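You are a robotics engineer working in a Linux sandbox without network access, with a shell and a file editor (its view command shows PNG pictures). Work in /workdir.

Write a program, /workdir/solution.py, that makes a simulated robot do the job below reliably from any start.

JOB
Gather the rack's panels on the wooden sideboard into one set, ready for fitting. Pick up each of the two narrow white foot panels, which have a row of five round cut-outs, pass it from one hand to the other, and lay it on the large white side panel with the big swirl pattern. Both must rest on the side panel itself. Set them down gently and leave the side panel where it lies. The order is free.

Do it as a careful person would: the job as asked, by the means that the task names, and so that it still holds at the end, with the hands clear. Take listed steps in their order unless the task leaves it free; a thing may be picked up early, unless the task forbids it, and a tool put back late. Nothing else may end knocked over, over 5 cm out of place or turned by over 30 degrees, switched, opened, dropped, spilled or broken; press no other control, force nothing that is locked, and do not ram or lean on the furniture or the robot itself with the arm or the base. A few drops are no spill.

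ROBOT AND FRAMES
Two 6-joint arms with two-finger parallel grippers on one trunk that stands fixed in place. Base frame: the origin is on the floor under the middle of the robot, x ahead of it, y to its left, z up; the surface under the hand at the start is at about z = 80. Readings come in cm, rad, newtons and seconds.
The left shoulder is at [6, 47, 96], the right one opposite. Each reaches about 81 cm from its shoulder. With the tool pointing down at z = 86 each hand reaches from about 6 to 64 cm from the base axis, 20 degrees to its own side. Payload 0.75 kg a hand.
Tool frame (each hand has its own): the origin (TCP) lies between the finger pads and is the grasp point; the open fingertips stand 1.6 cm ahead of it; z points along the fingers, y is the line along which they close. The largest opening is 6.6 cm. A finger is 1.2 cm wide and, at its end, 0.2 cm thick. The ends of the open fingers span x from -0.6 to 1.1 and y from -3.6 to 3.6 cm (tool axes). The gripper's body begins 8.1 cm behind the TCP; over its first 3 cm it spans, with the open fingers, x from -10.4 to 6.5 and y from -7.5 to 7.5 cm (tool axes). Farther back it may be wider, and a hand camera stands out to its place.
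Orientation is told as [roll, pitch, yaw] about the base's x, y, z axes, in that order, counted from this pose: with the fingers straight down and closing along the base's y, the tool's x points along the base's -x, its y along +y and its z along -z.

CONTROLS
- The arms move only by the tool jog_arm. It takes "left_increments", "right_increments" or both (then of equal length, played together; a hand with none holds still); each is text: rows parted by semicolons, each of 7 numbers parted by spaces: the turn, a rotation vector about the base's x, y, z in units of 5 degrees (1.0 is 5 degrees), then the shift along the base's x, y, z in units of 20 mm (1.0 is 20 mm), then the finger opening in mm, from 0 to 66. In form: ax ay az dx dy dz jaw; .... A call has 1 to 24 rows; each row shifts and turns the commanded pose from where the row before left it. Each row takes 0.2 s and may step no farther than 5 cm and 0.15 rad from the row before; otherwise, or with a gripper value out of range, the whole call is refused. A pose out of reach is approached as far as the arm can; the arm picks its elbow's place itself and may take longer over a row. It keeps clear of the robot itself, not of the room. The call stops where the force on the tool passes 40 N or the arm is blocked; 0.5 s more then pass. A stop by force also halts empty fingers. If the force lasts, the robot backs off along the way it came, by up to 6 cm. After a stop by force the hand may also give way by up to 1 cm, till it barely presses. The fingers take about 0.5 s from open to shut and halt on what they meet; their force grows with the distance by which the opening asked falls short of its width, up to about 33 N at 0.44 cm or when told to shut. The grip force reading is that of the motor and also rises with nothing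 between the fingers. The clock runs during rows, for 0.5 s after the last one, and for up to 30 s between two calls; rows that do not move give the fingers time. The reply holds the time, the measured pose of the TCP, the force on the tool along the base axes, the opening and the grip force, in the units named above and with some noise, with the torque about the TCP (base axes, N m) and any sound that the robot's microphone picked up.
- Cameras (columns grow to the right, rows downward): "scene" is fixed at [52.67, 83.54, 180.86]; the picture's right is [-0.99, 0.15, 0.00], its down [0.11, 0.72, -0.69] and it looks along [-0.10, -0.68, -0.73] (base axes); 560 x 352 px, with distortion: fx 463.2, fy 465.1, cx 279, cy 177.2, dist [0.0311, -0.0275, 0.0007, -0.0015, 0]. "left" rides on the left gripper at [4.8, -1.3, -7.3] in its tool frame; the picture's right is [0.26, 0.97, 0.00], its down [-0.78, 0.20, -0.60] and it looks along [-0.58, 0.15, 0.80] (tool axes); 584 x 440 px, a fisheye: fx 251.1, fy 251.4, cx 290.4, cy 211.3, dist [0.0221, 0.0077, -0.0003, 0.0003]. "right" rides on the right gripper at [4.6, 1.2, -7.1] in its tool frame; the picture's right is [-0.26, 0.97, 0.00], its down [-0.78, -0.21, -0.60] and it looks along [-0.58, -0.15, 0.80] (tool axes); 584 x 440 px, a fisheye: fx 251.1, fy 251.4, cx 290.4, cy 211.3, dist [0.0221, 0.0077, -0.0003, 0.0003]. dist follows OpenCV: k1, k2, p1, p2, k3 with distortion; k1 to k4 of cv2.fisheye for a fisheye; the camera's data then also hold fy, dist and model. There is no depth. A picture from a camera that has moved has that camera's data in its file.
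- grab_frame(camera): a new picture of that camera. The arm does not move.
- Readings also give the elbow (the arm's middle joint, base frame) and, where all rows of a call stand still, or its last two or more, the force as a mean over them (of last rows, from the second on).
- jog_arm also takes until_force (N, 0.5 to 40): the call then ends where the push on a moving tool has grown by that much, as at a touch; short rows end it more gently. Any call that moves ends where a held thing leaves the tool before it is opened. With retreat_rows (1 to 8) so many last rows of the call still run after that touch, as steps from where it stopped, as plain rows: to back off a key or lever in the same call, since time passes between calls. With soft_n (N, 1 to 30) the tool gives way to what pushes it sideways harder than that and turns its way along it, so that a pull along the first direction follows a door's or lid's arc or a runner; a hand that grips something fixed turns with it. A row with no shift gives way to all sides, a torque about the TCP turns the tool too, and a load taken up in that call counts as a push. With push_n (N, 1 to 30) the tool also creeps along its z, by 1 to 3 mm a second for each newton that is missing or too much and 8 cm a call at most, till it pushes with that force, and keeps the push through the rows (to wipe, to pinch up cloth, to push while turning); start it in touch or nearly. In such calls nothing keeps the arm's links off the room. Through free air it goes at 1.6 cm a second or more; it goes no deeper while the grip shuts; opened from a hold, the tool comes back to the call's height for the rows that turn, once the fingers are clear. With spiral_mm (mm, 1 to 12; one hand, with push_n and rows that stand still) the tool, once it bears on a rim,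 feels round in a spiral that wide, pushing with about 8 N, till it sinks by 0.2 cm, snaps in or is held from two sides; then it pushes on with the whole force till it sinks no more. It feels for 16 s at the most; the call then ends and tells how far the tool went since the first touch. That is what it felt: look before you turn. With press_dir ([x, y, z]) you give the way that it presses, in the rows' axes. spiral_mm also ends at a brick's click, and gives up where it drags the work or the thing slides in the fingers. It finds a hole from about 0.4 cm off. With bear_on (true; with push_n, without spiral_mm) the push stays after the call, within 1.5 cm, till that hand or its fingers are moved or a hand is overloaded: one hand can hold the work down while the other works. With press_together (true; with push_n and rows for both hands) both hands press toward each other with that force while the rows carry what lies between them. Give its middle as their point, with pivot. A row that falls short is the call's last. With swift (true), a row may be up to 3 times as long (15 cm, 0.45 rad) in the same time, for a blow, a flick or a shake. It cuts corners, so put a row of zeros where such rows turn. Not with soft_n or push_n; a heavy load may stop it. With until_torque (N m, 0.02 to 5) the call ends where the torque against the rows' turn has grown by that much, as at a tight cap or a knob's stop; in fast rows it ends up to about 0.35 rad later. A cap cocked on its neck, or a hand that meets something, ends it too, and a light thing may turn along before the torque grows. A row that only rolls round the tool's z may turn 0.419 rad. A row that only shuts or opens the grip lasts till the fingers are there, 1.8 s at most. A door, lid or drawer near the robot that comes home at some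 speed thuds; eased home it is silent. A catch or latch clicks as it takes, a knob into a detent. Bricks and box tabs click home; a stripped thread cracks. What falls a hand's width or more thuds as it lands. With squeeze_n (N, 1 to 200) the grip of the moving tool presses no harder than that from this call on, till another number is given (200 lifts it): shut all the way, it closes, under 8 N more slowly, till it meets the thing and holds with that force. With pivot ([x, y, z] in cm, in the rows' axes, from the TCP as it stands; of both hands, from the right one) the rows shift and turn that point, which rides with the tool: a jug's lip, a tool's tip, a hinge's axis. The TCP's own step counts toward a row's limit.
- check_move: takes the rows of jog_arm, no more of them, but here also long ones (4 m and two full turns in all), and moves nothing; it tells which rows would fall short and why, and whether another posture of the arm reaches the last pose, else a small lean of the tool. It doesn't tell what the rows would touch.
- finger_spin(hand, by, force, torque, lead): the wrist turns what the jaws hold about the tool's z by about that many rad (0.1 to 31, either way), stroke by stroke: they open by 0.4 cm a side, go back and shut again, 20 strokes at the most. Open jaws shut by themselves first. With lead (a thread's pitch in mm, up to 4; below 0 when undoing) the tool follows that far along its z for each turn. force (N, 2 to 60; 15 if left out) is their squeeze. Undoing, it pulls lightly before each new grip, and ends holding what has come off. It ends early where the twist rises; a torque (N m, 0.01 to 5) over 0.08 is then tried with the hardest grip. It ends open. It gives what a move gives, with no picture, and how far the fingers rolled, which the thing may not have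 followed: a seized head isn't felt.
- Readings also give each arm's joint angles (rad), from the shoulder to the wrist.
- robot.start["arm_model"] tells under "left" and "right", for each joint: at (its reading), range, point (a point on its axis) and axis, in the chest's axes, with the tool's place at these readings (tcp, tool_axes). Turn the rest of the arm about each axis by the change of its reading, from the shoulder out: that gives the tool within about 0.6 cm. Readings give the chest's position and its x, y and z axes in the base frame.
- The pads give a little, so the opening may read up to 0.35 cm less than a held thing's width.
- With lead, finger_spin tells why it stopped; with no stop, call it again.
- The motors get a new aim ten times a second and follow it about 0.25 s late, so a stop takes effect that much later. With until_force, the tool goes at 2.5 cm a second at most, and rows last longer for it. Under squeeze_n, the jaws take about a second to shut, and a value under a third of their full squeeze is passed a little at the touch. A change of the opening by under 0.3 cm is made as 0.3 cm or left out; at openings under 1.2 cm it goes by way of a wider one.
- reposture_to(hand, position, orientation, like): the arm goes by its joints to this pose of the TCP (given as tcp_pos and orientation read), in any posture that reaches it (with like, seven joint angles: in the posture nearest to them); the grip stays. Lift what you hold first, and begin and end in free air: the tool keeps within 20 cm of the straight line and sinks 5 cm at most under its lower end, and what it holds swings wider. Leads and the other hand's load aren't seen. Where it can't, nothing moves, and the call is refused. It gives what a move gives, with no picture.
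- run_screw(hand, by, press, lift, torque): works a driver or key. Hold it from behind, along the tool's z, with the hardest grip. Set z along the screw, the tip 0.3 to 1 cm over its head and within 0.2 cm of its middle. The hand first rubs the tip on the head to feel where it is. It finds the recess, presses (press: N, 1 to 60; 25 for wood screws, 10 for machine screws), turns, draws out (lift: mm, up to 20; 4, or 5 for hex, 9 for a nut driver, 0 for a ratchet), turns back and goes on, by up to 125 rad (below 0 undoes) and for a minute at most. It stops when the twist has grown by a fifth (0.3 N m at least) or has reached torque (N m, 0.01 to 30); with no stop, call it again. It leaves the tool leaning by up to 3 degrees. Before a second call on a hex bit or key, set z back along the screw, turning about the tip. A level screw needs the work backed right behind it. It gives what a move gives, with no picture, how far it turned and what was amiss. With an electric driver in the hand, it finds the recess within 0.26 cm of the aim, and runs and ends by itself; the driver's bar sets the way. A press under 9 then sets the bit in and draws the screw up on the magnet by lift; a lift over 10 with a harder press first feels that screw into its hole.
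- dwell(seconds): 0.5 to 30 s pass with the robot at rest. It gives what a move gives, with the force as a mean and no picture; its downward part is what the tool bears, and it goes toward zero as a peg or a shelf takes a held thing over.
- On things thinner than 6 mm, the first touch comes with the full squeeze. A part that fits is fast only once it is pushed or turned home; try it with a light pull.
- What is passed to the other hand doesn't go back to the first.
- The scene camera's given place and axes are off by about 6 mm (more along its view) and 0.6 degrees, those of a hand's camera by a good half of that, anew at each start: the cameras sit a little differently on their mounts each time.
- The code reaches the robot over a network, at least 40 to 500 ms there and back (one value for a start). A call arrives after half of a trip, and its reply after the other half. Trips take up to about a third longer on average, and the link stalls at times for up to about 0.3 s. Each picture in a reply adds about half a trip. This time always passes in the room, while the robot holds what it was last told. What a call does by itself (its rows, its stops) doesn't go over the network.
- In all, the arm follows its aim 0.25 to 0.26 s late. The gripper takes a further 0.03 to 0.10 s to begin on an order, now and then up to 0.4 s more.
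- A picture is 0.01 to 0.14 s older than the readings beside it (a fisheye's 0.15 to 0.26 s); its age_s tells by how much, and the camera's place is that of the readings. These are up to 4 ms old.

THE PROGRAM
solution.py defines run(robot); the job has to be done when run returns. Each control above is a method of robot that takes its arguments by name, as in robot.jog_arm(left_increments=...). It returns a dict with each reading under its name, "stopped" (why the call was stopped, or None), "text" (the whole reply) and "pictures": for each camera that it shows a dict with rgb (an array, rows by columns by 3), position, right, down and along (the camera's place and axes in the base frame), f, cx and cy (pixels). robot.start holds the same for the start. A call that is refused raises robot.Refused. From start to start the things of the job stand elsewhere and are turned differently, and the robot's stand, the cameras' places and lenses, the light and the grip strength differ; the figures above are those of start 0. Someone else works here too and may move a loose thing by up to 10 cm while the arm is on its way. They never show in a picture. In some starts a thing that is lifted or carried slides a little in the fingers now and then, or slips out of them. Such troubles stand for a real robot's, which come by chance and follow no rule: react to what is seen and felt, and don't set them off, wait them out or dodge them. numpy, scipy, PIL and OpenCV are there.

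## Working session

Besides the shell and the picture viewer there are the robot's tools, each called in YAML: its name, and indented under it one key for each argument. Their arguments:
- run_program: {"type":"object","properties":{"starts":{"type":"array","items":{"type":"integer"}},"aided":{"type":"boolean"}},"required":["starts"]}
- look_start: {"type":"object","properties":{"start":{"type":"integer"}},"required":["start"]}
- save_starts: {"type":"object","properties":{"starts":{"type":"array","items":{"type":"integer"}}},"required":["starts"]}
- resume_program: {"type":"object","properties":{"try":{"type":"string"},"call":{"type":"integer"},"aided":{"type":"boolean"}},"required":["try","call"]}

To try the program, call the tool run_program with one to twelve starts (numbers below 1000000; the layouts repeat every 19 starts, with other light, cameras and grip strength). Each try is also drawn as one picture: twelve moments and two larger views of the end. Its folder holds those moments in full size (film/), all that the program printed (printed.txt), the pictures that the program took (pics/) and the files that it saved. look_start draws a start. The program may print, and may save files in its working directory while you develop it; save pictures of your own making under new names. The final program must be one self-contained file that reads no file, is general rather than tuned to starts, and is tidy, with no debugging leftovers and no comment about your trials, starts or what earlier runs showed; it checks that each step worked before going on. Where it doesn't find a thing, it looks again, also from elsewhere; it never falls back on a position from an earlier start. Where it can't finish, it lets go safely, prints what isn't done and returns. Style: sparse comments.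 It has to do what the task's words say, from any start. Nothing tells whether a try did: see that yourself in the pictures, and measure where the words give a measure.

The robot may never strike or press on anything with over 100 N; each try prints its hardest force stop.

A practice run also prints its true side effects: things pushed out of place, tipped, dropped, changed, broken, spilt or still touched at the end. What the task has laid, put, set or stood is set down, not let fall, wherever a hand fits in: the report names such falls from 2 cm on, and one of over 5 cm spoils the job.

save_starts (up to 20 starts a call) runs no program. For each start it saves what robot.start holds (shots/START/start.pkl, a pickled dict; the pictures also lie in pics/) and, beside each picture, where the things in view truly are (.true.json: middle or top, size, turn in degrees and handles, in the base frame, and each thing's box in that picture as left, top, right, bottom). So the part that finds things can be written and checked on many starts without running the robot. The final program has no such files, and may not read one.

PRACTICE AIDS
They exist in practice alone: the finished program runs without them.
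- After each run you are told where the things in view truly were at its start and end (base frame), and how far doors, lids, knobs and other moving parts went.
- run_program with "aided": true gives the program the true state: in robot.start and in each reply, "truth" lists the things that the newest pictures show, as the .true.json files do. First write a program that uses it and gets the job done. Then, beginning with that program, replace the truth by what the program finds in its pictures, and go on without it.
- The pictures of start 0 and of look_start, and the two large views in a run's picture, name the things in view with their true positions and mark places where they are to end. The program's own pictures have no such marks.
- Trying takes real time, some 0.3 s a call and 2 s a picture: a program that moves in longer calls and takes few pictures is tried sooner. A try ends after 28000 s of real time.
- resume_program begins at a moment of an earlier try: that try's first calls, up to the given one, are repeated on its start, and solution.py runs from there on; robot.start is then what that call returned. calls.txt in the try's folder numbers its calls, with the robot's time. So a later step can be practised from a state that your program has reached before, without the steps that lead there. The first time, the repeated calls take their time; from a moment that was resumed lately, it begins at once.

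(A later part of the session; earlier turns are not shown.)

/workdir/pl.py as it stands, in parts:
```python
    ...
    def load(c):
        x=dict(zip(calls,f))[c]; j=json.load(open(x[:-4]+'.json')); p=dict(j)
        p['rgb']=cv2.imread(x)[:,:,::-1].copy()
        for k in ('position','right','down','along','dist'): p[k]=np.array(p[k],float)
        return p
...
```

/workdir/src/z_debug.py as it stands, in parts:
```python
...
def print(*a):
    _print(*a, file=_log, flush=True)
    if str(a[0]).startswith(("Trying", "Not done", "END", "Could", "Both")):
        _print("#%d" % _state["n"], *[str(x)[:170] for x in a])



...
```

```bash
cd /workdir && sed -n 1,420p solution.py
```

```text
"""Pass both foot panels from hand to hand and lay them across the rims of the side panel.

Lengths are in cm. Poses are 4 x 4 matrices. A panel's frame lies in the middle of its floor,
z up; x runs along a foot panel, and from rim to rim on the side panel.
"""
import cv2
import numpy as np
from numpy.linalg import inv, norm
from scipy.ndimage import binary_erosion, map_coordinates
from scipy.spatial.transform import Rotation

TABLE_Z = 80.0
FLOOR = 0.25  # a panel's floor above what it lies on
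FOOT_RIM, FOOT_RIM_TOP = 3.65, 1.0
SIDE_RIM, SIDE_RIM_TOP = 11.55, 1.95
PITCH = 6.0  # between a foot panel's cut-outs
PEG = 6.5  # half of a foot panel's width over its pegs
WALL, LAMP_Y, LAMP_Z = 22.0, 58.0, 106.0  # behind and right of the side panel; wrist height under the lamp

TIP = 1.6  # fingertips ahead of the TCP
DOWN = np.diag([-1.0, 1.0, -1.0])
PINCH = np.array([0.5, 0, TIP])  # lowest corner of the fingertips when the tool leans
WRIST, REACH = np.array([0, 0, -20.0]), 59.5  # in the tool frame; from the shoulder
JOINTS = [0, 1, 3, 4, 5, 6]
PLAY = np.array([3.3, 16, 8, 3.2, 5.5, 3.2]) / 1000  # rad by which friction holds each joint back

GRIP_AT, LEAN = 9.0, np.radians(20)
WIDE, NARROW, AJAR = 66, 26, 14  # finger openings, mm
CARRY_Z, HOVER_Z = 90.5, 88.5
SLOT, LAID_Z = 7.6, SIDE_RIM_TOP + FLOOR


def pose(position=(0, 0, 0), axes=np.eye(3)):
    T = np.eye(4)
    T[:3, :3], T[:3, 3] = axes, position
    return T


def turn(vector):
    return Rotation.from_rotvec(vector).as_matrix()


def turn_of(axes):
    return Rotation.from_matrix(axes).as_rotvec()


def flat(x, y, z, yaw=0.0):
    return pose((x, y, z), turn([0, 0, yaw]))


def shifted(T, by):
    return pose(T[:3, 3] + by, T[:3, :3])


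def apply(T, points):
    return np.asarray(points, float) @ T[:3, :3].T + T[:3, 3]


def yaw_of(T):
    return np.arctan2(T[1, 0], T[0, 0])


def tilt_of(T):
    return np.arccos(np.clip(T[2, 2], -1, 1))


def gap(A, B):
    return norm(A[:2, 3] - B[:2, 3])


def facing(T, direction):
    """The same panel pose, turned end for end if need be to point along the direction."""
    return T if T[:3, 0] @ direction >= 0 else T @ flat(0, 0, 0, np.pi)


def in_line(A, B, within):
    return abs(apply(inv(A), B[:3, 3])[1]) < within and abs(B[:3, 0] @ A[:3, 1]) < 0.15


def levelled(T, z):
    return flat(T[0, 3], T[1, 3], z, yaw_of(T))


def farthest(foot):
    """The largest x that a foot panel takes up, with its pegs."""
    return foot[0, 3] + 17 * abs(foot[0, 0]) + PEG * abs(foot[0, 1])


def twist(A, B):
    return np.r_[B[:3, 3] - A[:3, 3], turn_of(B[:3, :3] @ A[:3, :3].T)]


def twisted(T, by):
    return pose(T[:3, 3] + by[:3], turn(by[3:]) @ T[:3, :3])


def in_steps(poses, size):
    """A path through the poses in steps of at most size cm and size / 30 rad."""
    path = poses[:1]
    for a, b in zip(poses, poses[1:]):
        whole = twist(a, b)
        count = int(max(norm(whole[:3]), 30 * norm(whole[3:])) / size) + 1
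        path += [twisted(a, whole * (k + 1) / count) for k in range(count)]
    return path


# ---------------------------------------------------------------- panel models

def wheel(x, y, wide=1.0, tall=1.0):
    """Depth inside the holes of one round cut-out; negative on the plastic."""
    r = np.hypot(x / wide, y / tall)
    rings = np.minimum(2.535 - r, np.maximum(r - 1.52, 1.04 - r))
    return np.minimum(rings, np.minimum(abs(x), abs(y)) - 0.22)


def swirl(x, y):
    r = np.hypot(x, y)
    phase = (np.arctan2(y, x) + 0.0835 * r + np.pi / 16 - 0.01) % (np.pi / 8) - np.pi / 16
    arms = abs(phase) * r / np.hypot(1, 0.0835 * r) - 0.35
    return np.minimum(np.minimum(9.0 - r, np.maximum(r - 6.5, 5.63 - r)), arms)


def foot_holes(x, y):
    return wheel(x - PITCH * np.clip(np.round(x / PITCH), -2, 2), y)


def side_holes(x, y):
    return np.maximum.reduce([swirl(x, y), wheel(abs(x) - 7.25, y - 10.6),
                              wheel(abs(x) - 7.25, y + 10.65, 1.25, 0.8)])


def outline(holes, spacing):
    """Points on the holes' edges, with normals that point into the holes."""
    axis = np.arange(-15, 15, 0.025)
    contours, _ = cv2.findContours((holes(*np.meshgrid(axis, axis)) > 0).astype(np.uint8),
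                                   cv2.RETR_LIST, cv2.CHAIN_APPROX_NONE)
    x, y = axis[np.vstack(contours)[::int(spacing / 0.028), 0]].T
    e = 0.08
    slope = np.c_[holes(x + e, y) - holes(x - e, y), holes(x, y + e) - holes(x, y - e), 0 * x] / (2 * e)
    size = norm(slope, axis=1)
    smooth = size > 0.78
    normals = slope[smooth] / size[smooth, None]
    points = np.c_[x, y, 0 * x][smooth] - normals * holes(x, y)[smooth, None]
    return points, normals


class Model:
    """A panel as edge points, and as round marks (kind, x, y) by which it is first found.

    Its pattern repeats under the aliases; the marks leave its turn open by the turns.
    """

    def __init__(self, holes, spacing, marks, across, rim, top, half_turn, aliases, turns):
        points, normals = outline(holes, spacing)
        out, along = np.eye(3)[across], np.eye(3)[1 - across]
        run = np.outer(np.arange(-13, 13.1, 2 * spacing), along) + [0, 0, top]
        for middle in (-rim, rim):
            for side in (-1, 1):
                points = np.vstack([points, run + out * (middle + 0.15 * side)])
                normals = np.vstack([normals, np.tile(side * out, (len(run), 1))])
        self.points, self.normals = points, normals
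        self.tangents = np.cross([0, 0, 1.0], normals)
        self.marks, self.half_turn, self.aliases, self.turns = marks, half_turn, aliases, turns
        self.repeat = 20 if half_turn else 2


MARKS = {"wheel": outline(wheel, 0.1), "swirl": outline(swirl, 0.2)}
FOOT = Model(foot_holes, 0.25, [("wheel", PITCH * k, 0.0) for k in range(-2, 3)],
             1, FOOT_RIM, FOOT_RIM_TOP, True, [flat(PITCH * k, 0, 0) for k in (-3, -2, -1, 1, 2, 3)], [0.0])
SIDE = Model(side_holes, 0.4, [("swirl", 0.0, 0.0), ("wheel", -7.25, 10.6), ("wheel", 7.25, 10.6)],
             0, SIDE_RIM, SIDE_RIM_TOP, False, [flat(0, 0, 0, k * np.pi / 8) for k in range(1, 16)],
             np.linspace(-0.18, 0.18, 9))


def mark_kernel(kind, step):
    """A mark's edge directions, as doubled angles, averaged over all its turns."""
    points, normals = MARKS[kind]
    radius = norm(points, axis=1)
    slant = np.exp(2j * (np.arctan2(normals[:, 1], normals[:, 0]) - np.arctan2(points[:, 1], points[:, 0])))
    radii = np.arange(0.5, radius.max() + 0.5, 0.05)
    profile = np.exp(-0.5 * ((radii[:, None] - radius) / 0.13) ** 2) @ slant / radii
    half = int(radii[-1] / step)
    x, y = np.meshgrid(*[np.arange(-half, half + 1) * step] * 2)
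    kernel = np.interp(np.hypot(x, y), radii, profile, left=0, right=0) * np.exp(2j * np.arctan2(y, x))
    return kernel / abs(kernel).sum()


# ---------------------------------------------------------------- pictures

def camera_pose(picture):
    return pose(picture["position"], np.array([picture["right"], picture["down"], picture["along"]]).T)


def sample(image, uv):
    return map_coordinates(image, [uv[..., 1], uv[..., 0]], order=1, mode="constant")


class Fit:
    """A panel's pose in a picture: score sums the edges' support, quality is its mean."""

    def __init__(self, T, support):
        self.T = T
        self.score = float(np.sum(support - 0.2))
        self.quality = float(np.mean(support)) if len(support) else 0.0


class View:
    def __init__(self, picture, offset=(0, 0, 0)):
        self.picture = picture
        self.camera = shifted(camera_pose(picture), offset)
        self.fisheye = picture["model"] == "fisheye"
        self.sharp = 16 if self.fisheye else 1      # pixels per cm from which an edge counts in full
        rgb = cv2.GaussianBlur(np.asarray(picture["rgb"], np.float32), (0, 0), 0.8 if self.fisheye else 0.5)
        cast = rgb[rgb.min(2) >= np.percentile(rgb.min(2), 92)].mean(0)
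        rgb *= cast.mean() / cast
        self.bright, white = rgb.max(2), rgb.min(2)
        self.warm = (rgb[..., 0] - rgb[..., 2]) / (rgb[..., 0] + rgb[..., 2] + 20)
        level = np.percentile(white, 92)
        robot = (self.bright < 0.42 * level) & (self.bright - white < 0.25 * self.bright + 3)
        robot = cv2.morphologyEx(robot.astype(np.uint8), cv2.MORPH_OPEN, np.ones((5, 5)))
        self.clear = (cv2.dilate(robot, np.ones((7, 7))) == 0).astype(np.float32)
        self.gy, self.gx = np.gradient(white)
        self.noise = max(0.008 * level, 2.0 * np.median(np.hypot(self.gx, self.gy)[self.clear > 0]))

    def project(self, points):
        p, k = self.picture, self.picture["dist"]
        x, y, z = np.moveaxis((points - self.camera[:3, 3]) @ self.camera[:3, :3], -1, 0)
        r = np.hypot(x, y) + 1e-9
        angle = np.arctan2(r, z)
        if self.fisheye:
            a2 = np.minimum(angle, 1.5) ** 2
            scale = angle * (1 + a2 * (k[0] + a2 * (k[1] + a2 * (k[2] + a2 * k[3])))) / r
            u, v = x * scale, y * scale
        else:
            t = np.tan(np.minimum(angle, 0.95))
            x, y, t2 = x * t / r, y * t / r, t * t
            scale = 1 + t2 * (k[0] + t2 * (k[1] + t2 * k[4]))
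            u = x * scale + 2 * k[2] * x * y + k[3] * (t2 + 2 * x * x)
            v = y * scale + 2 * k[3] * x * y + k[2] * (t2 + 2 * y * y)
        return np.stack([p["f"] * u + p["cx"], p["fy"] * v + p["cy"]], -1)

    def bared(self, earlier, place):
        """The area of the table about the place, in square cm, that was blue cloth earlier and is wood now."""
        x, y = np.meshgrid(*[np.arange(-32, 32, 0.5)] * 2)
        uv = self.project(apply(levelled(place, TABLE_Z), np.stack([x, y, 0 * x], -1)))
        changed = (sample(earlier.warm, uv) < -0.1) & (sample(self.warm, uv) > 0.1)
        return binary_erosion(changed, np.ones((2, 2))).sum() / 4

    def hide(self, foot):
        """Leave out what a foot panel covers."""
        run = np.linspace(-17, 17, 18)
        for near, far in zip(run, run[1:]):
            block = [(x, y, z) for x in (near, far) for y in (-3.9, 3.9) for z in (0, FOOT_RIM_TOP)]
            cv2.fillConvexPoly(self.clear, cv2.convexHull(self.project(apply(foot, block)).astype(np.int32)), 0)

    def edges(self, model, T):
        """The model's edge points that show: index, pixel, normal in the picture, pixels per cm."""
        uv = self.project(apply(T, model.points))
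        along = self.project(apply(T, model.points + 0.05 * model.tangents)) - uv
        out = (self.project(apply(T, model.points + 0.05 * model.normals)) - uv) / 0.05
        normal = along[:, ::-1] * [1, -1] / (norm(along, axis=1, keepdims=True) + 1e-9)
        zoom = np.sum(normal * out, 1)
        shown = np.flatnonzero((sample(self.clear, uv) > 0.9) & (abs(zoom) > 1.2))
        return shown, uv[shown], (normal * np.sign(zoom)[:, None])[shown], abs(zoom[shown])

    def slopes(self, uv, normal):
        gx, gy = sample(self.gx, uv), sample(self.gy, uv)
        return gx * normal[..., 0] + gy * normal[..., 1], gy * normal[..., 0] - gx * normal[..., 1]

    def judge(self, model, T):
        _, uv, normal, _ = self.edges(model, T)
        across, along = self.slopes(uv, normal)
        support = (across ** 2 - along ** 2) / (across ** 2 + along ** 2 + self.noise ** 2)
        return Fit(T, np.where((across > 0) & (support > 0), 0.6 * support, support))

    def solve(self, T, guess, points, residual, weight, slack):
        """One Gauss-Newton step, held to the guess by the slack in height and tilt."""
        pivot = pose(points.mean(0))

        def moved(x):
            return T @ pivot @ pose(x[3:], turn(x[:3])) @ inv(pivot)

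        def errors(x):
            M = moved(x)
            off = inv(guess @ pivot) @ M @ pivot
            held = np.r_[turn_of(off[:3, :3]) / [slack[1], slack[1], 0.3], off[:3, 3] / [5, 5, slack[0]]]
            return np.r_[weight * residual(self.project(apply(M, points))), held]

        now = errors(np.zeros(6))
        jacobian = np.stack([(errors(1e-4 * e) - now) / 1e-4 for e in np.eye(6)], 1)
        return moved(-np.linalg.lstsq(jacobian, now, rcond=None)[0])

    def refine(self, model, T, guess, slack):
        for reach in (0.45, 0.35, 0.28, 0.22, 0.16, 0.12, 0.1):
            shown, uv, normal, zoom = self.edges(model, T)
            if len(shown) < 40:
                break
            spread = np.maximum(reach * zoom, 1.0)
            offsets = np.linspace(-1.5, 1.5, 19) * spread[:, None]
            across, along = self.slopes(uv[:, None] + offsets[..., None] * normal[:, None], normal[:, None])
            size = np.maximum(abs(across) - 0.7 * abs(along), 0)
            left, middle, right = size[:, :-2], size[:, 1:-1], size[:, 2:]
            merit = middle / (middle + 2 * self.noise) * ((middle >= left) & (middle > right))
            merit *= np.where(across[:, 1:-1] < 0, 1, 0.55) * np.exp(-0.5 * np.linspace(-4 / 3, 4 / 3, 17) ** 2)
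            best = np.arange(len(shown)), merit.argmax(1)
            bend = np.maximum(2 * middle[best] - left[best] - right[best], 1e-6)
            found = offsets[:, 1:-1][best] + np.clip(0.5 * (right[best] - left[best]) / bend, -1, 1) * spread / 6
            target = uv + found[:, None] * normal
            weight = 0.3 * merit[best] * np.minimum(zoom / self.sharp, 1) / np.hypot(1, 2 * found / spread)
            T = self.solve(T, guess, model.points[shown], lambda q: np.sum((q - target) * normal, 1), weight, slack)
        return self.judge(model, T)

    def mark_maps(self, kinds, plane, half, step):
        """How well each kind of mark fits at each cell of a grid on the plane."""
        x, y = np.meshgrid(*[np.arange(-h, h, step) for h in half])
        uv = self.project(apply(plane, np.stack([x, y, 0 * x], -1))).astype(np.float32)
        gx, gy = (cv2.remap(g * self.clear, uv, None, cv2.INTER_LINEAR) for g in (self.gx, self.gy))
        dy, dx = np.gradient(uv, axis=(0, 1))
        slope = gx * dx[..., 0] + gy * dx[..., 1] + 1j * (gx * dy[..., 0] + gy * dy[..., 1])
        power = gx ** 2 + gy ** 2
        field = slope ** 2 / (abs(slope) ** 2 + 1e-9) * power / (power + self.noise ** 2)
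        maps = {}
        for kind in kinds:
            kernel = mark_kernel(kind, step)
            maps[kind] = sum(cv2.filter2D(np.float32(part(field)), -1, np.float32(part(kernel)),
                                          borderType=cv2.BORDER_CONSTANT) for part in (np.real, np.imag))
        return maps

    def layouts(self, model, plane, room, swing, most):
        """The likeliest placings of the model's marks about the plane's origin, as (worth, pose, pixels)."""
        distance = norm(plane[:3, 3] - self.camera[:3, 3])
        step = float(np.clip(distance / self.picture["f"], 0.08, 0.18))
        spots = np.array([m[1:] for m in model.marks])
        half = np.add(room, [15.5, 3.5 + 12 * np.sin(min(swing, 1.6))] if model is FOOT else 16.5)
        maps = self.mark_maps({m[0] for m in model.marks}, plane, half, step)
        near = 2 * int(0.55 / step) + 1
        spread = {kind: cv2.dilate(m, np.ones((near, near))) for kind, m in maps.items()}
        swing = min(swing, np.pi / 2 if model.half_turn else np.pi)
        yaws, scales = (a.ravel() for a in np.meshgrid(np.arange(-swing, swing, 0.035), [0.92, 0.96, 1, 1.04, 1.08]))
        arms = (spots @ [1, 1j]) * (scales * np.exp(1j * yaws))[:, None]
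        rows = []
        for k, (kind, _, _) in enumerate(model.marks):
            peaks = np.argwhere((maps[kind] == spread[kind]) & (maps[kind] > 0.1))
            for i, j in peaks[np.argsort(-maps[kind][tuple(peaks.T)])[:25]]:
                centres = (j * step - half[0]) + 1j * (i * step - half[1]) - arms[:, k]
                at = centres[:, None] + arms
                cells = np.stack([at.real + half[0], at.imag + half[1]], -1) / step
                worth = sum((sample(spread[m[0]], cells[:, n]) + 0.3 * sample(maps[m[0]], cells[:, n]))
                            * (3 if m[0] == "swirl" else 1) for n, m in enumerate(model.marks))
                worth[(abs(centres.real) > room[0]) | (abs(centres.imag) > room[1])] = 0
                best = worth.argmax()
                rows.append((worth[best], centres[best], yaws[best], cells[best]))
        kept = []
        for worth, centre, yaw, cells in sorted(rows, key=lambda row: -row[0]):
            if worth < 0.15 or len(kept) == most:
                break
            apart = [((centre - c) * np.exp(-1j * a), np.sin(yaw - a)) for _, c, a, _ in kept]
            if any(abs(d.real) < model.repeat and abs(d.imag) < 2 and abs(a) < 0.15 for d, a in apart):
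                continue
            seen = []
            for (kind, x, y), cell in zip(model.marks, cells):
                j, i = np.maximum(np.round(cell).astype(int) - near // 2, 0)
                patch = maps[kind][i:i + near, j:j + near]
                if patch.size and patch.max() > 0.12:
                    top = np.unravel_index(patch.argmax(), patch.shape)
                    spot = [(j + top[1]) * step - half[0], (i + top[0]) * step - half[1], 0]
                    seen.append([x, y, 0, *self.project(apply(plane, spot)), patch.max()])
            if seen:
                kept.append((worth, centre, yaw, np.array(seen)))
        return [(worth, plane @ flat(c.real, c.imag, 0, yaw), seen) for worth, c, yaw, seen in kept]

    def best_of(self, model, poses):
        return max((self.judge(model, T) for T in poses), key=lambda fit: fit.score, default=None)

    def best_alias(self, model, fit, plane, room, slack):
        poses = [fit.T @ alias for alias in model.aliases]
        other = self.best_of(model, [T for T in poses if np.all(abs(apply(inv(plane), T[:3, 3])[:2]) < room)])
        if other is None or other.score < 0.6 * fit.score:
            return fit
        return max(fit, self.refine(model, other.T, other.T, slack), key=lambda fit: fit.score)

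    def find(self, model, plane, room, swing=np.pi, heights=(0.0,), most=4):
        """Fits of the model, best first, whose middle is within room of the plane's origin."""
        slack = (1.5, 0.07) if self.fisheye else (0.4, 0.006)
        layouts = [row for h in heights for row in self.layouts(model, plane @ flat(0, 0, h), room, swing, most)]
        fits = [self.refine(model, plane, plane, slack)]
        for _, guess, seen in sorted(layouts, key=lambda row: -row[0])[:most + len(heights)]:
            T = guess
            for _ in range(2):
                T = self.solve(T, guess, seen[:, :3], lambda q: (q - seen[:, 3:5]).ravel(),
                               np.repeat(2 * seen[:, 5], 2), slack)
            T = self.best_of(model, [T @ flat(0, 0, 0, by) for by in model.turns]).T
            fits.append(self.refine(model, T, guess, slack))
        fits = [self.best_alias(model, fit, plane, room, slack) for fit in fits]
        return sorted(fits, key=lambda fit: -fit.score)

    def best(self, model, plane, room, swing=np.pi, heights=(-1.5, 1.5), accept=lambda T: True, faint=False):
        """The best sound fit, or None."""
        score, quality = (20, 0.27) if faint else (50, 0.4 if self.fisheye else 0.3)
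        for fit in self.find(model, plane, room, swing, heights):
            if fit.score > score and fit.quality > quality and accept(fit.T):
                return fit
        return None

    def track(self, model, expected, close=False, accept=lambda T: True):
        """The pose of a panel that should be as expected but may have been moved, or None.

        From close by one cut-out looks like the next, so there the nearest fit stands against those in line with it.
        """
        swing, heights = (0.02, (-1.4, -0.7, 0, 0.7, 1.4)) if close else (0.15, (-2, 0, 2))
        fit = self.best(model, expected, (2.9, 2.9), swing, heights, accept, faint=close)
        if fit is None or not close or fit.quality < 0.5:
            other = self.best(model, expected, (14, 14), np.pi, (-1.5, 0, 1.5), accept)
            if fit is None:
                fit = other
            elif other is not None and other.score > 1.1 * fit.score and not (close and in_line(fit.T, other.T, 1)):
                fit = other
        return None if fit is None else facing(fit.T, expected[:3, 0])
```

```bash
cd /workdir && sed -n 420,893p solution.py
```

```text
def finger_outline(width):
    """Points on the edges of both fingers, their directions, and a point inside each (tool frame)."""
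    near, far = np.array([0.5, 0, TIP]), np.array([-0.5, 0, TIP])
    lines = [(near + [0, 0.18, 0], np.array([0.362, 0.97, -2.0]), np.linspace(0.1, 1, 14)),
             (far, np.array([-0.962, 0.27, -2.5]), np.linspace(0.1, 1, 14)),
             (near, far - near, np.linspace(0.15, 0.85, 10))]
    points = np.vstack([start + np.outer(shares, run) for start, run, shares in lines])
    runs = np.vstack([np.tile(run / norm(run), (len(shares), 1)) for _, run, shares in lines])
    inside = np.tile([0.2, 0.3, 0.2], (len(points), 1))
    half, mirror = np.array([0, width / 2, 0]), np.array([1, -1, 1])
    return [np.vstack([a, a * mirror]) for a in (points + half, runs, inside + half)]


def camera_error(picture, tool, width):
    """How far the camera lies from its given place (tool axes), judged by the fingers; the share of them seen."""
    view = View(picture)
    points, runs, inside = finger_outline(width)

    def pixels(error, of=points):
        return view.project(apply(tool, of - np.asarray(error)[..., None, :]))

    along = pixels(np.zeros(3), points + 0.05 * runs) - pixels(np.zeros(3))
    normal = along[:, ::-1] * [1, -1] / norm(along, axis=1, keepdims=True)
    normal *= np.sign(np.sum(normal * (pixels(np.zeros(3)) - pixels(np.zeros(3), inside)), 1))[:, None]

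    def rise(image, uv, normal):
        return sample(image, uv + normal) - sample(image, uv - normal)

    steps = np.arange(-1.3, 1.31, 0.1)
    axes = (inv(tool) @ view.camera)[:3, :3]
    grid = np.stack(np.meshgrid(steps, steps, 1.6 * steps[::2]), -1).reshape(-1, 3) @ axes.T
    shade = np.log(cv2.GaussianBlur(view.bright, (0, 0), 1.2) + 10)
    error = grid[np.tanh(4 * rise(shade, pixels(grid), 1.5 * normal)).mean(1).argmax()]
    for reach in (4.0, 3.0, 2.0):
        offsets = np.arange(-reach, reach + 0.01, 0.1)
        uv = pixels(error)
        rises = rise(view.bright, uv[:, None] + offsets[:, None] * normal[:, None], normal[:, None])
        found = offsets[rises.argmax(1)]
        seen = (rises.max(1) > 3 * view.noise) & (abs(found) < reach - 0.05)
        weight = seen / np.hypot(1, 3 * found / reach)
        jacobian = np.stack([np.sum((pixels(error + 0.01 * e) - uv) * normal, 1) / 0.01 for e in np.eye(3)], 1)
        error = error + np.linalg.lstsq(jacobian * weight[:, None], found * weight, rcond=None)[0]
    return error, np.mean(seen & (abs(found) < 1))


# ---------------------------------------------------------------- the arms

class Trouble(Exception):
    """A step did not work out."""


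class Stuck(Exception):
    """The job cannot go on without doing harm."""


class Arm:
    """One arm. Its readings are some degrees off, so it works by what its own camera sees."""

    def __init__(self, robot, hand, arms):
        self.robot, self.hand, self.arms = robot, hand, arms
        self.side = 1 if hand == "left" else -1
        start = robot.start
        model = {key: np.array(start["arm_model"][hand][key])[JOINTS] for key in ("at", "axis", "point")}
        self.zero, self.axes, self.points = model["at"], model["axis"], model["point"] + start["chest position"]
        self.shoulder = self.points[1]
        self.read(start)
        self.aim, self.jaw = self.tool, WIDE
        self.sag = np.zeros(6)      # from the tool to its command, apart from friction
        self.way = np.zeros(6)      # -1 to 1: where each joint's command stands in its play
        self.mount = inv(self.tool) @ camera_pose(start["pictures"][hand])
        self.error, self.trust = camera_error(start["pictures"][hand], self.tool, self.width)
        self.held = None            # pose of the held panel in the tool frame
        self.lamp_y = -np.inf

    def read(self, reply):
        axes = Rotation.from_euler("xyz", reply[self.hand + "_orientation"]).as_matrix() @ DOWN
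        self.tool = pose(reply[self.hand + "_tcp_pos"], axes)
        self.joints = np.array(reply[self.hand + "_joint angles"])[JOINTS]
        self.width = reply[self.hand + "_width"]

    @property
    def holding(self):
        return self.held is not None and 0.08 < self.width < 0.6

    def look(self):
        picture = self.robot.grab_frame(camera=self.hand)["pictures"][self.hand]
        self.tool = camera_pose(picture) @ inv(self.mount)
        if self.trust < 0.85 and self.width > 6:
            self.error, self.trust = max((self.error, self.trust), camera_error(picture, self.tool, self.width),
                                         key=lambda found: found[1])
        return View(picture, self.tool[:3, :3] @ self.error)

    def jacobian(self):
        T, columns = np.eye(4), []
        for axis, point, angle in zip(self.axes, self.points, self.joints - self.zero):
            about = T[:3, :3] @ axis
            columns.append(np.r_[np.cross(about, self.tool[:3, 3] - apply(T, point)), about])
            T = T @ pose(point, turn(angle * axis)) @ pose(-point)
        return np.array(columns).T

    def stretch(self, tool):
        return norm(apply(tool, WRIST) - self.shoulder)

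    def allowed(self, tool):
        """The pose, kept under the lamp and drawn in to where the arm reaches."""
        wrist = apply(tool, WRIST)
        drop = min(0, LAMP_Z + max(0, wrist[1] - self.lamp_y) - wrist[2])
        out = wrist + [0, 0, drop] - self.shoulder
        share = min(1, np.sqrt(max(0, REACH ** 2 - out[2] ** 2)) / norm(out[:2]))
        return shifted(tool, [*(share - 1) * out[:2], drop])

    def play(self, path):
        rows = [np.r_[np.degrees(step[3:]) / 5, step[:3] / 2, self.jaw] for step in map(twist, path, path[1:])]
        text = ";".join(" ".join("%.5f" % n for n in row) for row in rows)
        try:
            reply = self.robot.jog_arm(**{self.hand + "_increments": text})
        except self.robot.Refused as refusal:
            raise Trouble("the %s arm refused to move: %s" % (self.hand, refusal)) from None
        for arm in self.arms:
            arm.read(reply)
        self.aim = path[-1]
        if reply["stopped"] or "out of reach" in reply["text"]:
            self.aim, self.way = self.tool, np.zeros(6)
            raise Trouble("the %s arm stopped: %s" % (self.hand, reply["stopped"] or "out of reach"))

    def follow(self, poses, jaw=None, speed=3.5, rest=1, touching=False):
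        """Lead the tool through the poses, by at most speed cm a row."""
        self.jaw = self.jaw if jaw is None else jaw
        path = in_steps([self.aim] + [twisted(T, self.sag) for T in poses], speed)
        path = in_steps([self.aim] + [self.allowed(T) for T in path[1:]], speed + 0.5)
        path += [path[-1]] * rest
        for first in range(0, len(path) - 1, 24):
            self.play(path[first:first + 25])
        jacobian = self.jacobian()
        for step in map(twist, path, path[1:]):
            self.way = np.clip(self.way + np.linalg.solve(jacobian, step) / PLAY, -1, 1)
        if not touching:
            self.sag = twist(self.tool, self.aim) - jacobian @ (PLAY * self.way)

    def nudge(self, target, **how):
        """A short, exact move: each joint is led past its goal by its play."""
        jacobian = self.jacobian()
        way = np.clip(self.way + np.linalg.solve(jacobian, twist(self.tool, target)) / 0.0015, -1, 1)
        self.follow([twisted(target, jacobian @ (PLAY * way))], **how)

    def set_jaw(self, jaw):
        """Open or shut the fingers, once the hand has stopped pressing on what it touches."""
        way = self.way / 2
        self.follow([twisted(self.tool, self.jacobian() @ (PLAY * way))], touching=True)
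        self.way = way
        self.follow([], jaw=jaw, rest=4, touching=True)

    def draw_back(self):
        self.nudge(self.tool @ pose((0, 0, -1.3)), speed=0.6)
        self.follow([self.tool @ pose((0, 0, -by)) for by in (1.2, 3, 8)], jaw=NARROW)

    def let_go(self):
        self.set_jaw(max(self.jaw, AJAR))
        self.held = None
        self.draw_back()

    def put_down(self):
        """Lower the held panel where it is until it sinks no more or is at table height, and let go."""
        start, heights = self.tool, [np.inf] * 2
        for drop in np.arange(0.5, (start @ self.held)[2, 3] - TABLE_Z + 0.5, 0.5):
            self.nudge(shifted(start, [0, 0, -drop]), speed=0.3, touching=True)
            heights.append(self.tool[2, 3])
            if heights[-3] - heights[-1] < 0.35:
                break
        self.let_go()

    def face(self, point, distance=27.0):
        """Go where the camera sees the point, as steeply as the arm's reach allows."""
        heading = turn([0, 0, np.arctan2(*(point - self.shoulder)[1::-1])])
        for lean in np.radians(np.arange(15, 52, 3)):
            axes = heading @ turn([0, -lean, 0])
            camera = point + distance * axes @ turn([0, -0.26, 0])[:, 2]
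            tool = pose(camera - axes @ DOWN @ self.mount[:3, 3], axes @ DOWN)
            if self.stretch(tool) < REACH - 3:
                break
        self.follow([tool], jaw=WIDE)

    def grip(self, panel, height):
        """The tool pose on the way to the panel's rim, with the fingertips this high above its floor."""
        place = (-GRIP_AT - height * np.tan(LEAN), self.side * FOOT_RIM, height)
        return panel @ pose(place, turn([0, -LEAN, 0]) @ DOWN) @ pose(-PINCH)

    def off_grip(self, panel):
        """Where the fingertips are from that way: along and across the rim, and above the floor."""
        x, y, height = apply(inv(panel) @ self.tool, PINCH)
        return np.array([x + GRIP_AT + height * np.tan(LEAN), y - self.side * FOOT_RIM, height])


# ---------------------------------------------------------------- the job

def rests_well(laid):
    """Whether a foot panel, given in the side panel's frame, lies flat across both rims."""
    corners = apply(laid, [(x, y, 0) for x in (-SIDE_RIM, SIDE_RIM) for y in (-FOOT_RIM, FOOT_RIM)])
    return (abs(laid[0, 3]) < 2.2 and abs(laid[1, 0]) < 0.15 and np.all(abs(corners[:, 1]) < 14)
            and np.all(abs(corners[:, 2] - LAID_Z) < 2.5))


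def pegs(laid):
    """Where a foot panel's four pegs end, along the side panel."""
    return apply(laid, [(x, y, 0) for x in (-16, 16) for y in (-PEG, PEG)])[:, 1]


class Job:
    def __init__(self, robot):
        self.robot = robot
        self.arms = []
        self.arms += [Arm(robot, hand, self.arms) for hand in ("left", "right")]
        self.side = flat(50, 0, TABLE_Z + FLOOR)
        self.wall_x = None
        self.passed = set()         # hands that have been passed their foot panel
        self.laid = {}              # by the hand that laid it: a foot panel in the side panel's frame
        self.loose = None           # last known pose of the foot panel in work
        self.aside = 0.0            # a repeated step is done and seen from another place

    # ------------------------------------------------------------ finding

    def scene(self):
        return View(self.robot.grab_frame(camera="scene")["pictures"]["scene"])

    def find_side(self, scene):
        fit = scene.best(SIDE, self.side, (22, 45), heights=(0,))
        for y in (14, 0, 28):
            for arm in self.arms:
                if fit is None:
                    arm.face(self.side[:3, 3] + [0, y * arm.side, 0])
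                    fit = arm.look().best(SIDE, self.side, (22, 45))
                    self.park(arm)
        if fit is None:
            raise Trouble("the side panel is not to be seen")
        self.side = facing(levelled(fit.T, TABLE_Z + FLOOR), [1, 0, 0])
        self.wall_x = self.side[0, 3] + WALL
        self.arms[1].lamp_y = self.side[1, 3] - LAMP_Y

    def is_loose(self, foot):
        return not any(in_line(self.side @ laid, foot, 5) for laid in self.laid.values())

    def guess_foot(self, arm, scene):
        """Where the scene camera sees a foot panel on this arm's side, else the middle of that side."""
        area = flat(*self.side[:3, 3] + [0, 33 * arm.side, 0])
        fit = scene.best(FOOT, area, (20, 28), heights=(0,), accept=self.is_loose)
        return area if fit is None else fit.T

    def find_foot(self, arm):
        centre = np.r_[self.loose[:2, 3], TABLE_Z + FLOOR]
        for x, y in ((0, 0), (-6, -12), (-6, 12), (4, 0), (0, -24), (0, 24)):
            point = centre + [x, y * arm.side, 0]
            arm.face(point)
            fit = arm.look().best(FOOT, flat(*point), (20, 24), heights=(-1.5, 1.5, 4), accept=self.is_loose)
            if fit is not None:
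                return fit.T
        raise Trouble("the foot panel is not to be seen")

    def watch(self, arm, side, foot):
        """The poses of the side panel and of a foot panel above it, from one picture."""
        view = arm.look()
        foot = view.track(FOOT, foot, accept=self.is_loose)
        if foot is None:
            raise Trouble("the foot panel does not show above the side panel")
        view.hide(foot)
        for laid in self.laid.values():
            other = view.track(FOOT, side @ laid)
            view.hide(side @ laid if other is None else other)
        seen = view.track(SIDE, side)
        if seen is None:
            raise Trouble("the side panel does not show")
        if view.judge(SIDE, side).score < 0.9 * view.judge(SIDE, seen).score:
            side = seen
        if gap(side, self.side) > 5:
            self.side = levelled(side, TABLE_Z + FLOOR)
            raise Trouble("the side panel has been moved")
        return side, facing(foot, side[:3, 0])

    # ------------------------------------------------------------ taking

    def take(self, arm, foot, giver=None):
        """Bring the fingers down astride the rim, looking again at each height, and pinch it."""
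        heights, stage = (7.0, 3.8, 1.5, 0.0, -0.4, -0.8), 0
        for _ in range(16):
            if stage == 0:
                if arm.stretch(arm.grip(foot, 0)) > REACH:
                    raise Trouble("the foot panel is out of reach")
                arm.follow([arm.grip(foot, heights[0])], jaw=WIDE)
            seen = arm.look().track(FOOT, foot, stage > 0, self.is_loose)
            if seen is None or (giver and not giver.holding):
                raise Trouble("the foot panel is no longer there")
            moved = gap(seen, foot) > (4 if stage == 0 else 2)
            self.loose = foot = seen
            along, across, height = arm.off_grip(foot)
            if moved or (stage > 1 and abs(across) > 1.0):
                if stage > 0:
                    arm.draw_back()
                stage = 0
                continue
            if stage >= 3 and height < 0.42:
                arm.set_jaw(0)
                arm.held = inv(arm.tool) @ foot
                return self.check_grip(arm)
            if stage not in (1, 2) or (abs(along) < 1.0 and abs(across) < 0.6):
                stage += 1
            if stage == len(heights):
                break
            arm.nudge(arm.grip(foot, heights[stage]), jaw=NARROW, speed=2.0 if stage < 2 else 0.7, touching=stage > 2)
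        raise Trouble("the fingers did not get down to the rim")

    def check_grip(self, arm):
        """Make sure that the panel is in the fingers, and see how it sits there."""
        if not arm.holding:
            raise Trouble("the %s hand is empty" % arm.hand)
        seen = arm.look().track(FOOT, arm.tool @ arm.held, True, self.is_loose)
        if seen is not None and norm(arm.off_grip(seen)) < 4:
            arm.held = inv(arm.tool) @ seen
        self.loose = arm.tool @ arm.held

    def pick(self, arm):
        foot = self.find_foot(arm)
        outward = foot[:3, 3] - arm.shoulder
        self.take(arm, facing(foot, outward + [norm(outward), 0, 0]))
        self.lift(arm)

    def lift(self, arm):
        """Raise the panel, and put it back if the cloth under it comes along."""
        before, start = self.scene(), arm.tool
        above = shifted(start, [0, 0, max(0.0, CARRY_Z - self.loose[2, 3])])
        arm.follow([above, shifted(above, [0, -4 * arm.side, 0])], speed=3.0)
        if arm.holding and self.scene().bared(before, self.loose) > 18:
            arm.follow([above, shifted(start, [0, 0, 1.5])], speed=1.5)
            arm.nudge(start, speed=0.4, touching=True)
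            arm.let_go()
            raise Stuck("the cloth clings to the foot panel")

    def carry(self, arm, goal):
        """Swing the panel to the goal at carrying height, with its ends short of the wall."""
        start, above = arm.tool @ arm.held, levelled(goal, CARRY_Z)
        start = shifted(start, [0, 0, max(0.0, CARRY_Z - start[2, 3])])
        halfway = flat(*(start[:3, 3] + above[:3, 3]) / 2, (yaw_of(start) + yaw_of(goal)) / 2)
        limit = max(self.wall_x - 3, farthest(start), farthest(goal))
        path = [shifted(T, [min(0, limit - farthest(T)), 0, 0]) for T in in_steps([start, halfway, above], 2.5)]
        arm.follow([T @ inv(arm.held) for T in path + [goal]], speed=3.0)
        self.check_grip(arm)
        if norm(self.loose[:3, 3] - goal[:3, 3]) > 2 or tilt_of(self.loose) > 0.07:
            arm.nudge(goal @ inv(arm.held), speed=1.5)
            self.check_grip(arm)

    def park(self, arm):
        arm.face(self.side[:3, 3] + [0, 33 * arm.side, 0])

    def hand_over(self, giver, taker):
        self.carry(giver, flat(min(self.side[0, 3] - 4, 44), self.aside, CARRY_Z, -giver.side * np.pi / 2))
        self.take(taker, self.loose @ flat(0, 0, 0, np.pi), giver)
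        self.passed.add(taker)
        giver.let_go()
        self.park(giver)
        self.check_grip(taker)

    # ------------------------------------------------------------ laying

    def free_place(self, arm):
        """This arm's half of the side panel, clear of the pegs of a foot panel in the other half."""
        y = max([SLOT] + [np.max(arm.side * pegs(laid)) + PEG + 1.6 for laid in self.laid.values()])
        return flat(0, arm.side * min(y, 9.6), LAID_Z)

    def lay(self, arm, watcher):
        """Set the panel down across the rims while the free hand's camera watches."""
        place = self.free_place(arm)
        self.carry(arm, levelled(self.side @ place, HOVER_Z))
        watcher.face(apply(self.side, place[:3, 3] + [0, self.aside, 0]), 30.0)
        heights, stage, stalled = (4.0, 1.5, -0.5, -0.8, -1.1), 0, False
        side, foot = self.side, self.loose
        for _ in range(12):
            side, foot = self.watch(watcher, side, foot)
            if not arm.holding:
                raise Trouble("the %s hand is empty" % arm.hand)
            off = inv(side @ place) @ foot
            ends = apply(off, [[-SIDE_RIM, 0, 0], [SIDE_RIM, 0, 0]])
            if stage >= 2 and ends[:, 2].max() < (1.2 if stalled else 0.5):
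                arm.let_go()
                self.laid[arm] = inv(side) @ foot
                return self.park(watcher)
            lined_up = off[2, 3] < heights[stage] + 1.5 and abs(ends[:, 1]).max() < 0.7 and abs(off[0, 3]) < 0.9
            if stage >= 2 or lined_up:
                stage += 1
            if stage == len(heights):
                break
            goal = arm.tool @ arm.held @ inv(off) @ flat(0, 0, heights[stage]) @ inv(arm.held)
            arm.nudge(goal, speed=0.9 if stage < 2 else 0.35, touching=stage >= 2)
            stalled = arm.tool[2, 3] > goal[2, 3] + 0.4
            foot = side @ place @ flat(0, 0, max(0, heights[stage]))
        raise Trouble("the foot panel did not come down on the rims")

    def inspect(self, arm):
        """Look from above whether the panel that this arm laid rests on the side panel alone."""
        arm.face(apply(self.side, self.laid[arm][:3, 3] + [0, self.aside, 0]), 30.0)
        self.loose = self.side @ self.laid.pop(arm)
        side, foot = self.watch(arm, self.side, self.loose)
        laid = inv(side) @ foot
        apart = all(np.min(arm.side * pegs(laid)) > np.max(arm.side * pegs(other)) for other in self.laid.values())
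        if not (apart and rests_well(laid)):
            raise Trouble("the foot panel does not rest well on the rims")
        self.laid[arm] = laid
        self.park(arm)

    # ------------------------------------------------------------ the whole

    def back_off(self, giver, taker):
        """After trouble: leave the panel in one hand at most, and take empty hands out of the way."""
        for arm in (giver, taker):
            if arm.held is not None:
                self.loose = arm.tool @ arm.held
        if taker.holding:
            self.passed.add(taker)
        keeper = taker if taker in self.passed else giver
        for arm in self.arms:
            if not (arm is keeper and arm.holding):
                if arm.jaw < WIDE:
                    arm.let_go()
                self.park(arm)

    def transfer(self, giver, taker):
        """Do what is left of picking, passing, laying and checking one foot panel."""
        for attempt in range(8):
            self.aside = (0, 3, -3)[attempt % 3] * taker.side
            try:
                if attempt:
                    self.back_off(giver, taker)
                if taker not in self.passed:
                    if not giver.holding:
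                        self.pick(giver)
                    self.hand_over(giver, taker)
                if taker not in self.laid:
                    if not taker.holding:
                        self.pick(taker)
                    self.lay(taker, giver)
                return self.inspect(taker)
            except Trouble as trouble:
                print("Trying again:", trouble)
        raise Trouble("too many tries")

    def do(self):
        scene = View(self.robot.start["pictures"]["scene"])
        self.find_side(scene)
        left, right = self.arms
        self.park(right)
        for giver, taker in ((left, right), (right, left)):
            self.loose = self.guess_foot(giver, scene)
            self.transfer(giver, taker)
        self.transfer(left, right)

    def give_up(self):
        """Set down what is held and take both hands away."""
        for arm in sorted(self.arms, key=lambda arm: arm.holding):
            try:
                if arm.holding:
                    arm.put_down()
                elif arm.jaw < WIDE:
                    arm.let_go()
                self.park(arm)
            except Trouble as trouble:
                print("Could not clear a hand:", trouble)


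def run(robot):
    job = Job(robot)
    try:
        job.do()
        print("Both foot panels lie on the side panel.")
    except (Trouble, Stuck) as trouble:
        job.give_up()
        print("Not done (%s): %d of the 2 foot panels still to be laid." % (trouble, 2 - len(job.laid)))
```

```bash
cd /workdir && ls runs/056_start416/pics | grep png | tr '\n' ' '; echo; ls runs/056_start416/film; sed -n 128,200p runs/056_start416/calls.txt
```

```text
000_left.png 000_right.png 000_scene.png 004_left.png 006_left.png 009_left.png 011_left.png 013_left.png 017_left.png 018_scene.png 020_scene.png 023_left.png 025_right.png 028_right.png 030_right.png 032_right.png 036_right.png 044_right.png 047_right.png 049_left.png 052_left.png 054_left.png 057_left.png 066_right.png 070_right.png 073_right.png 075_right.png 077_right.png 080_right.png 091_right.png 093_right.png 096_right.png 098_right.png 100_right.png 104_right.png 105_scene.png 107_scene.png 111_right.png 113_left.png 116_left.png 118_left.png 120_left.png 123_left.png 131_left.png 133_left.png 136_right.png 138_right.png 141_right.png 143_right.png 151_left.png 155_right.png 
00_0s.png
01_18s.png
02_28s.png
03_46s.png
04_68s.png
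05_89s.png
06_108s.png
07_130s.png
08_142s.png
09_167s.png
10_198s.png
11_231s.png
128 231.1 s jog_arm
```

View /workdir/runs/056_start416/film.png

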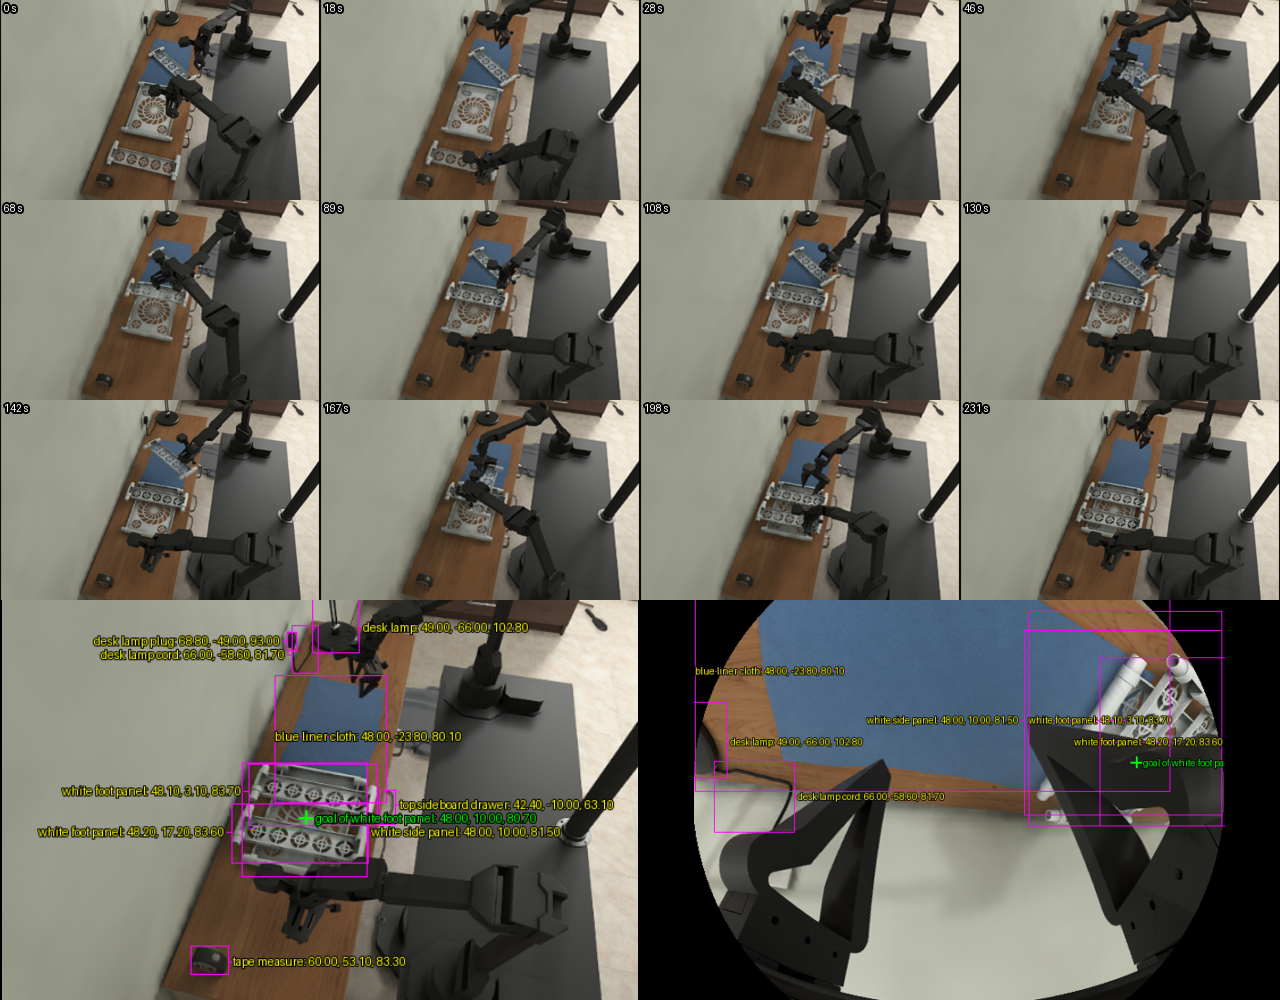

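```bash
cd /workdir && python3 -c "
from PIL import Image
d='runs/056_start416/pics/'
n=['073_right','075_right','077_right','080_right','091_right','104_right']
ims=[Image.open(d+k+'.png').convert('RGB') for k in n]
W,H=ims[0].size
o=Image.new('RGB',(3*W,2*H))
for i,m in enumerate(ims): o.paste(m,((i%3)*W,(i//3)*H))
o.save('tmp/m416.png')
"; for k in 077 080 091 100 104; do python3 -c "
import json
j=json.load(open('/workdir/runs/056_start416/pics/${k}_right.json')); print('$k', j.get('position'), j.get('along'))"; done; ls runs/056_start416/pics | head -12
```

```text
077 [30.94, -16.2, 88.98] [0.5382, -0.6228, -0.5679]
080 [31.34, -16.5, 87.62] [0.5361, -0.6224, -0.5702]
091 [33.61, -31.27, 104.3] [0.7491, 0.2538, -0.612]
100 [31.37, -16.47, 87.64] [0.5653, -0.5971, -0.5691]
104 [31.49, -16.5, 87.61] [0.5694, -0.5965, -0.5657]
000_left.json
000_left.png
000_right.json
000_right.png
000_scene.json
000_scene.png
004_left.json
004_left.png
006_left.json
006_left.png
009_left.json
009_left.png
```

View /workdir/tmp/m416.png

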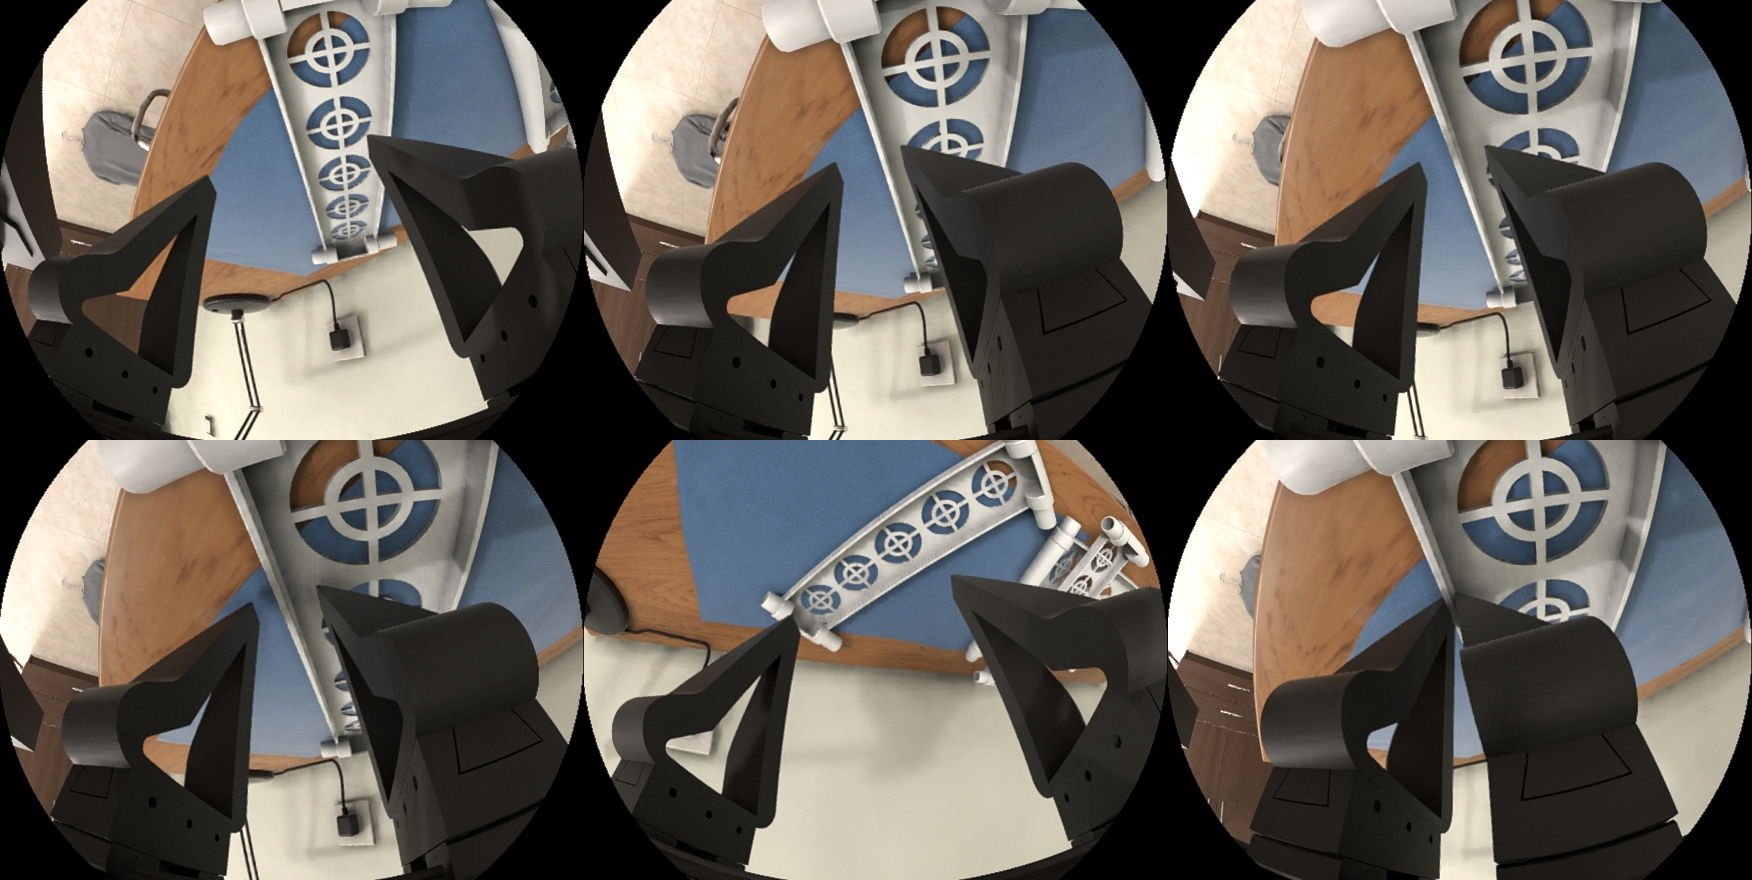

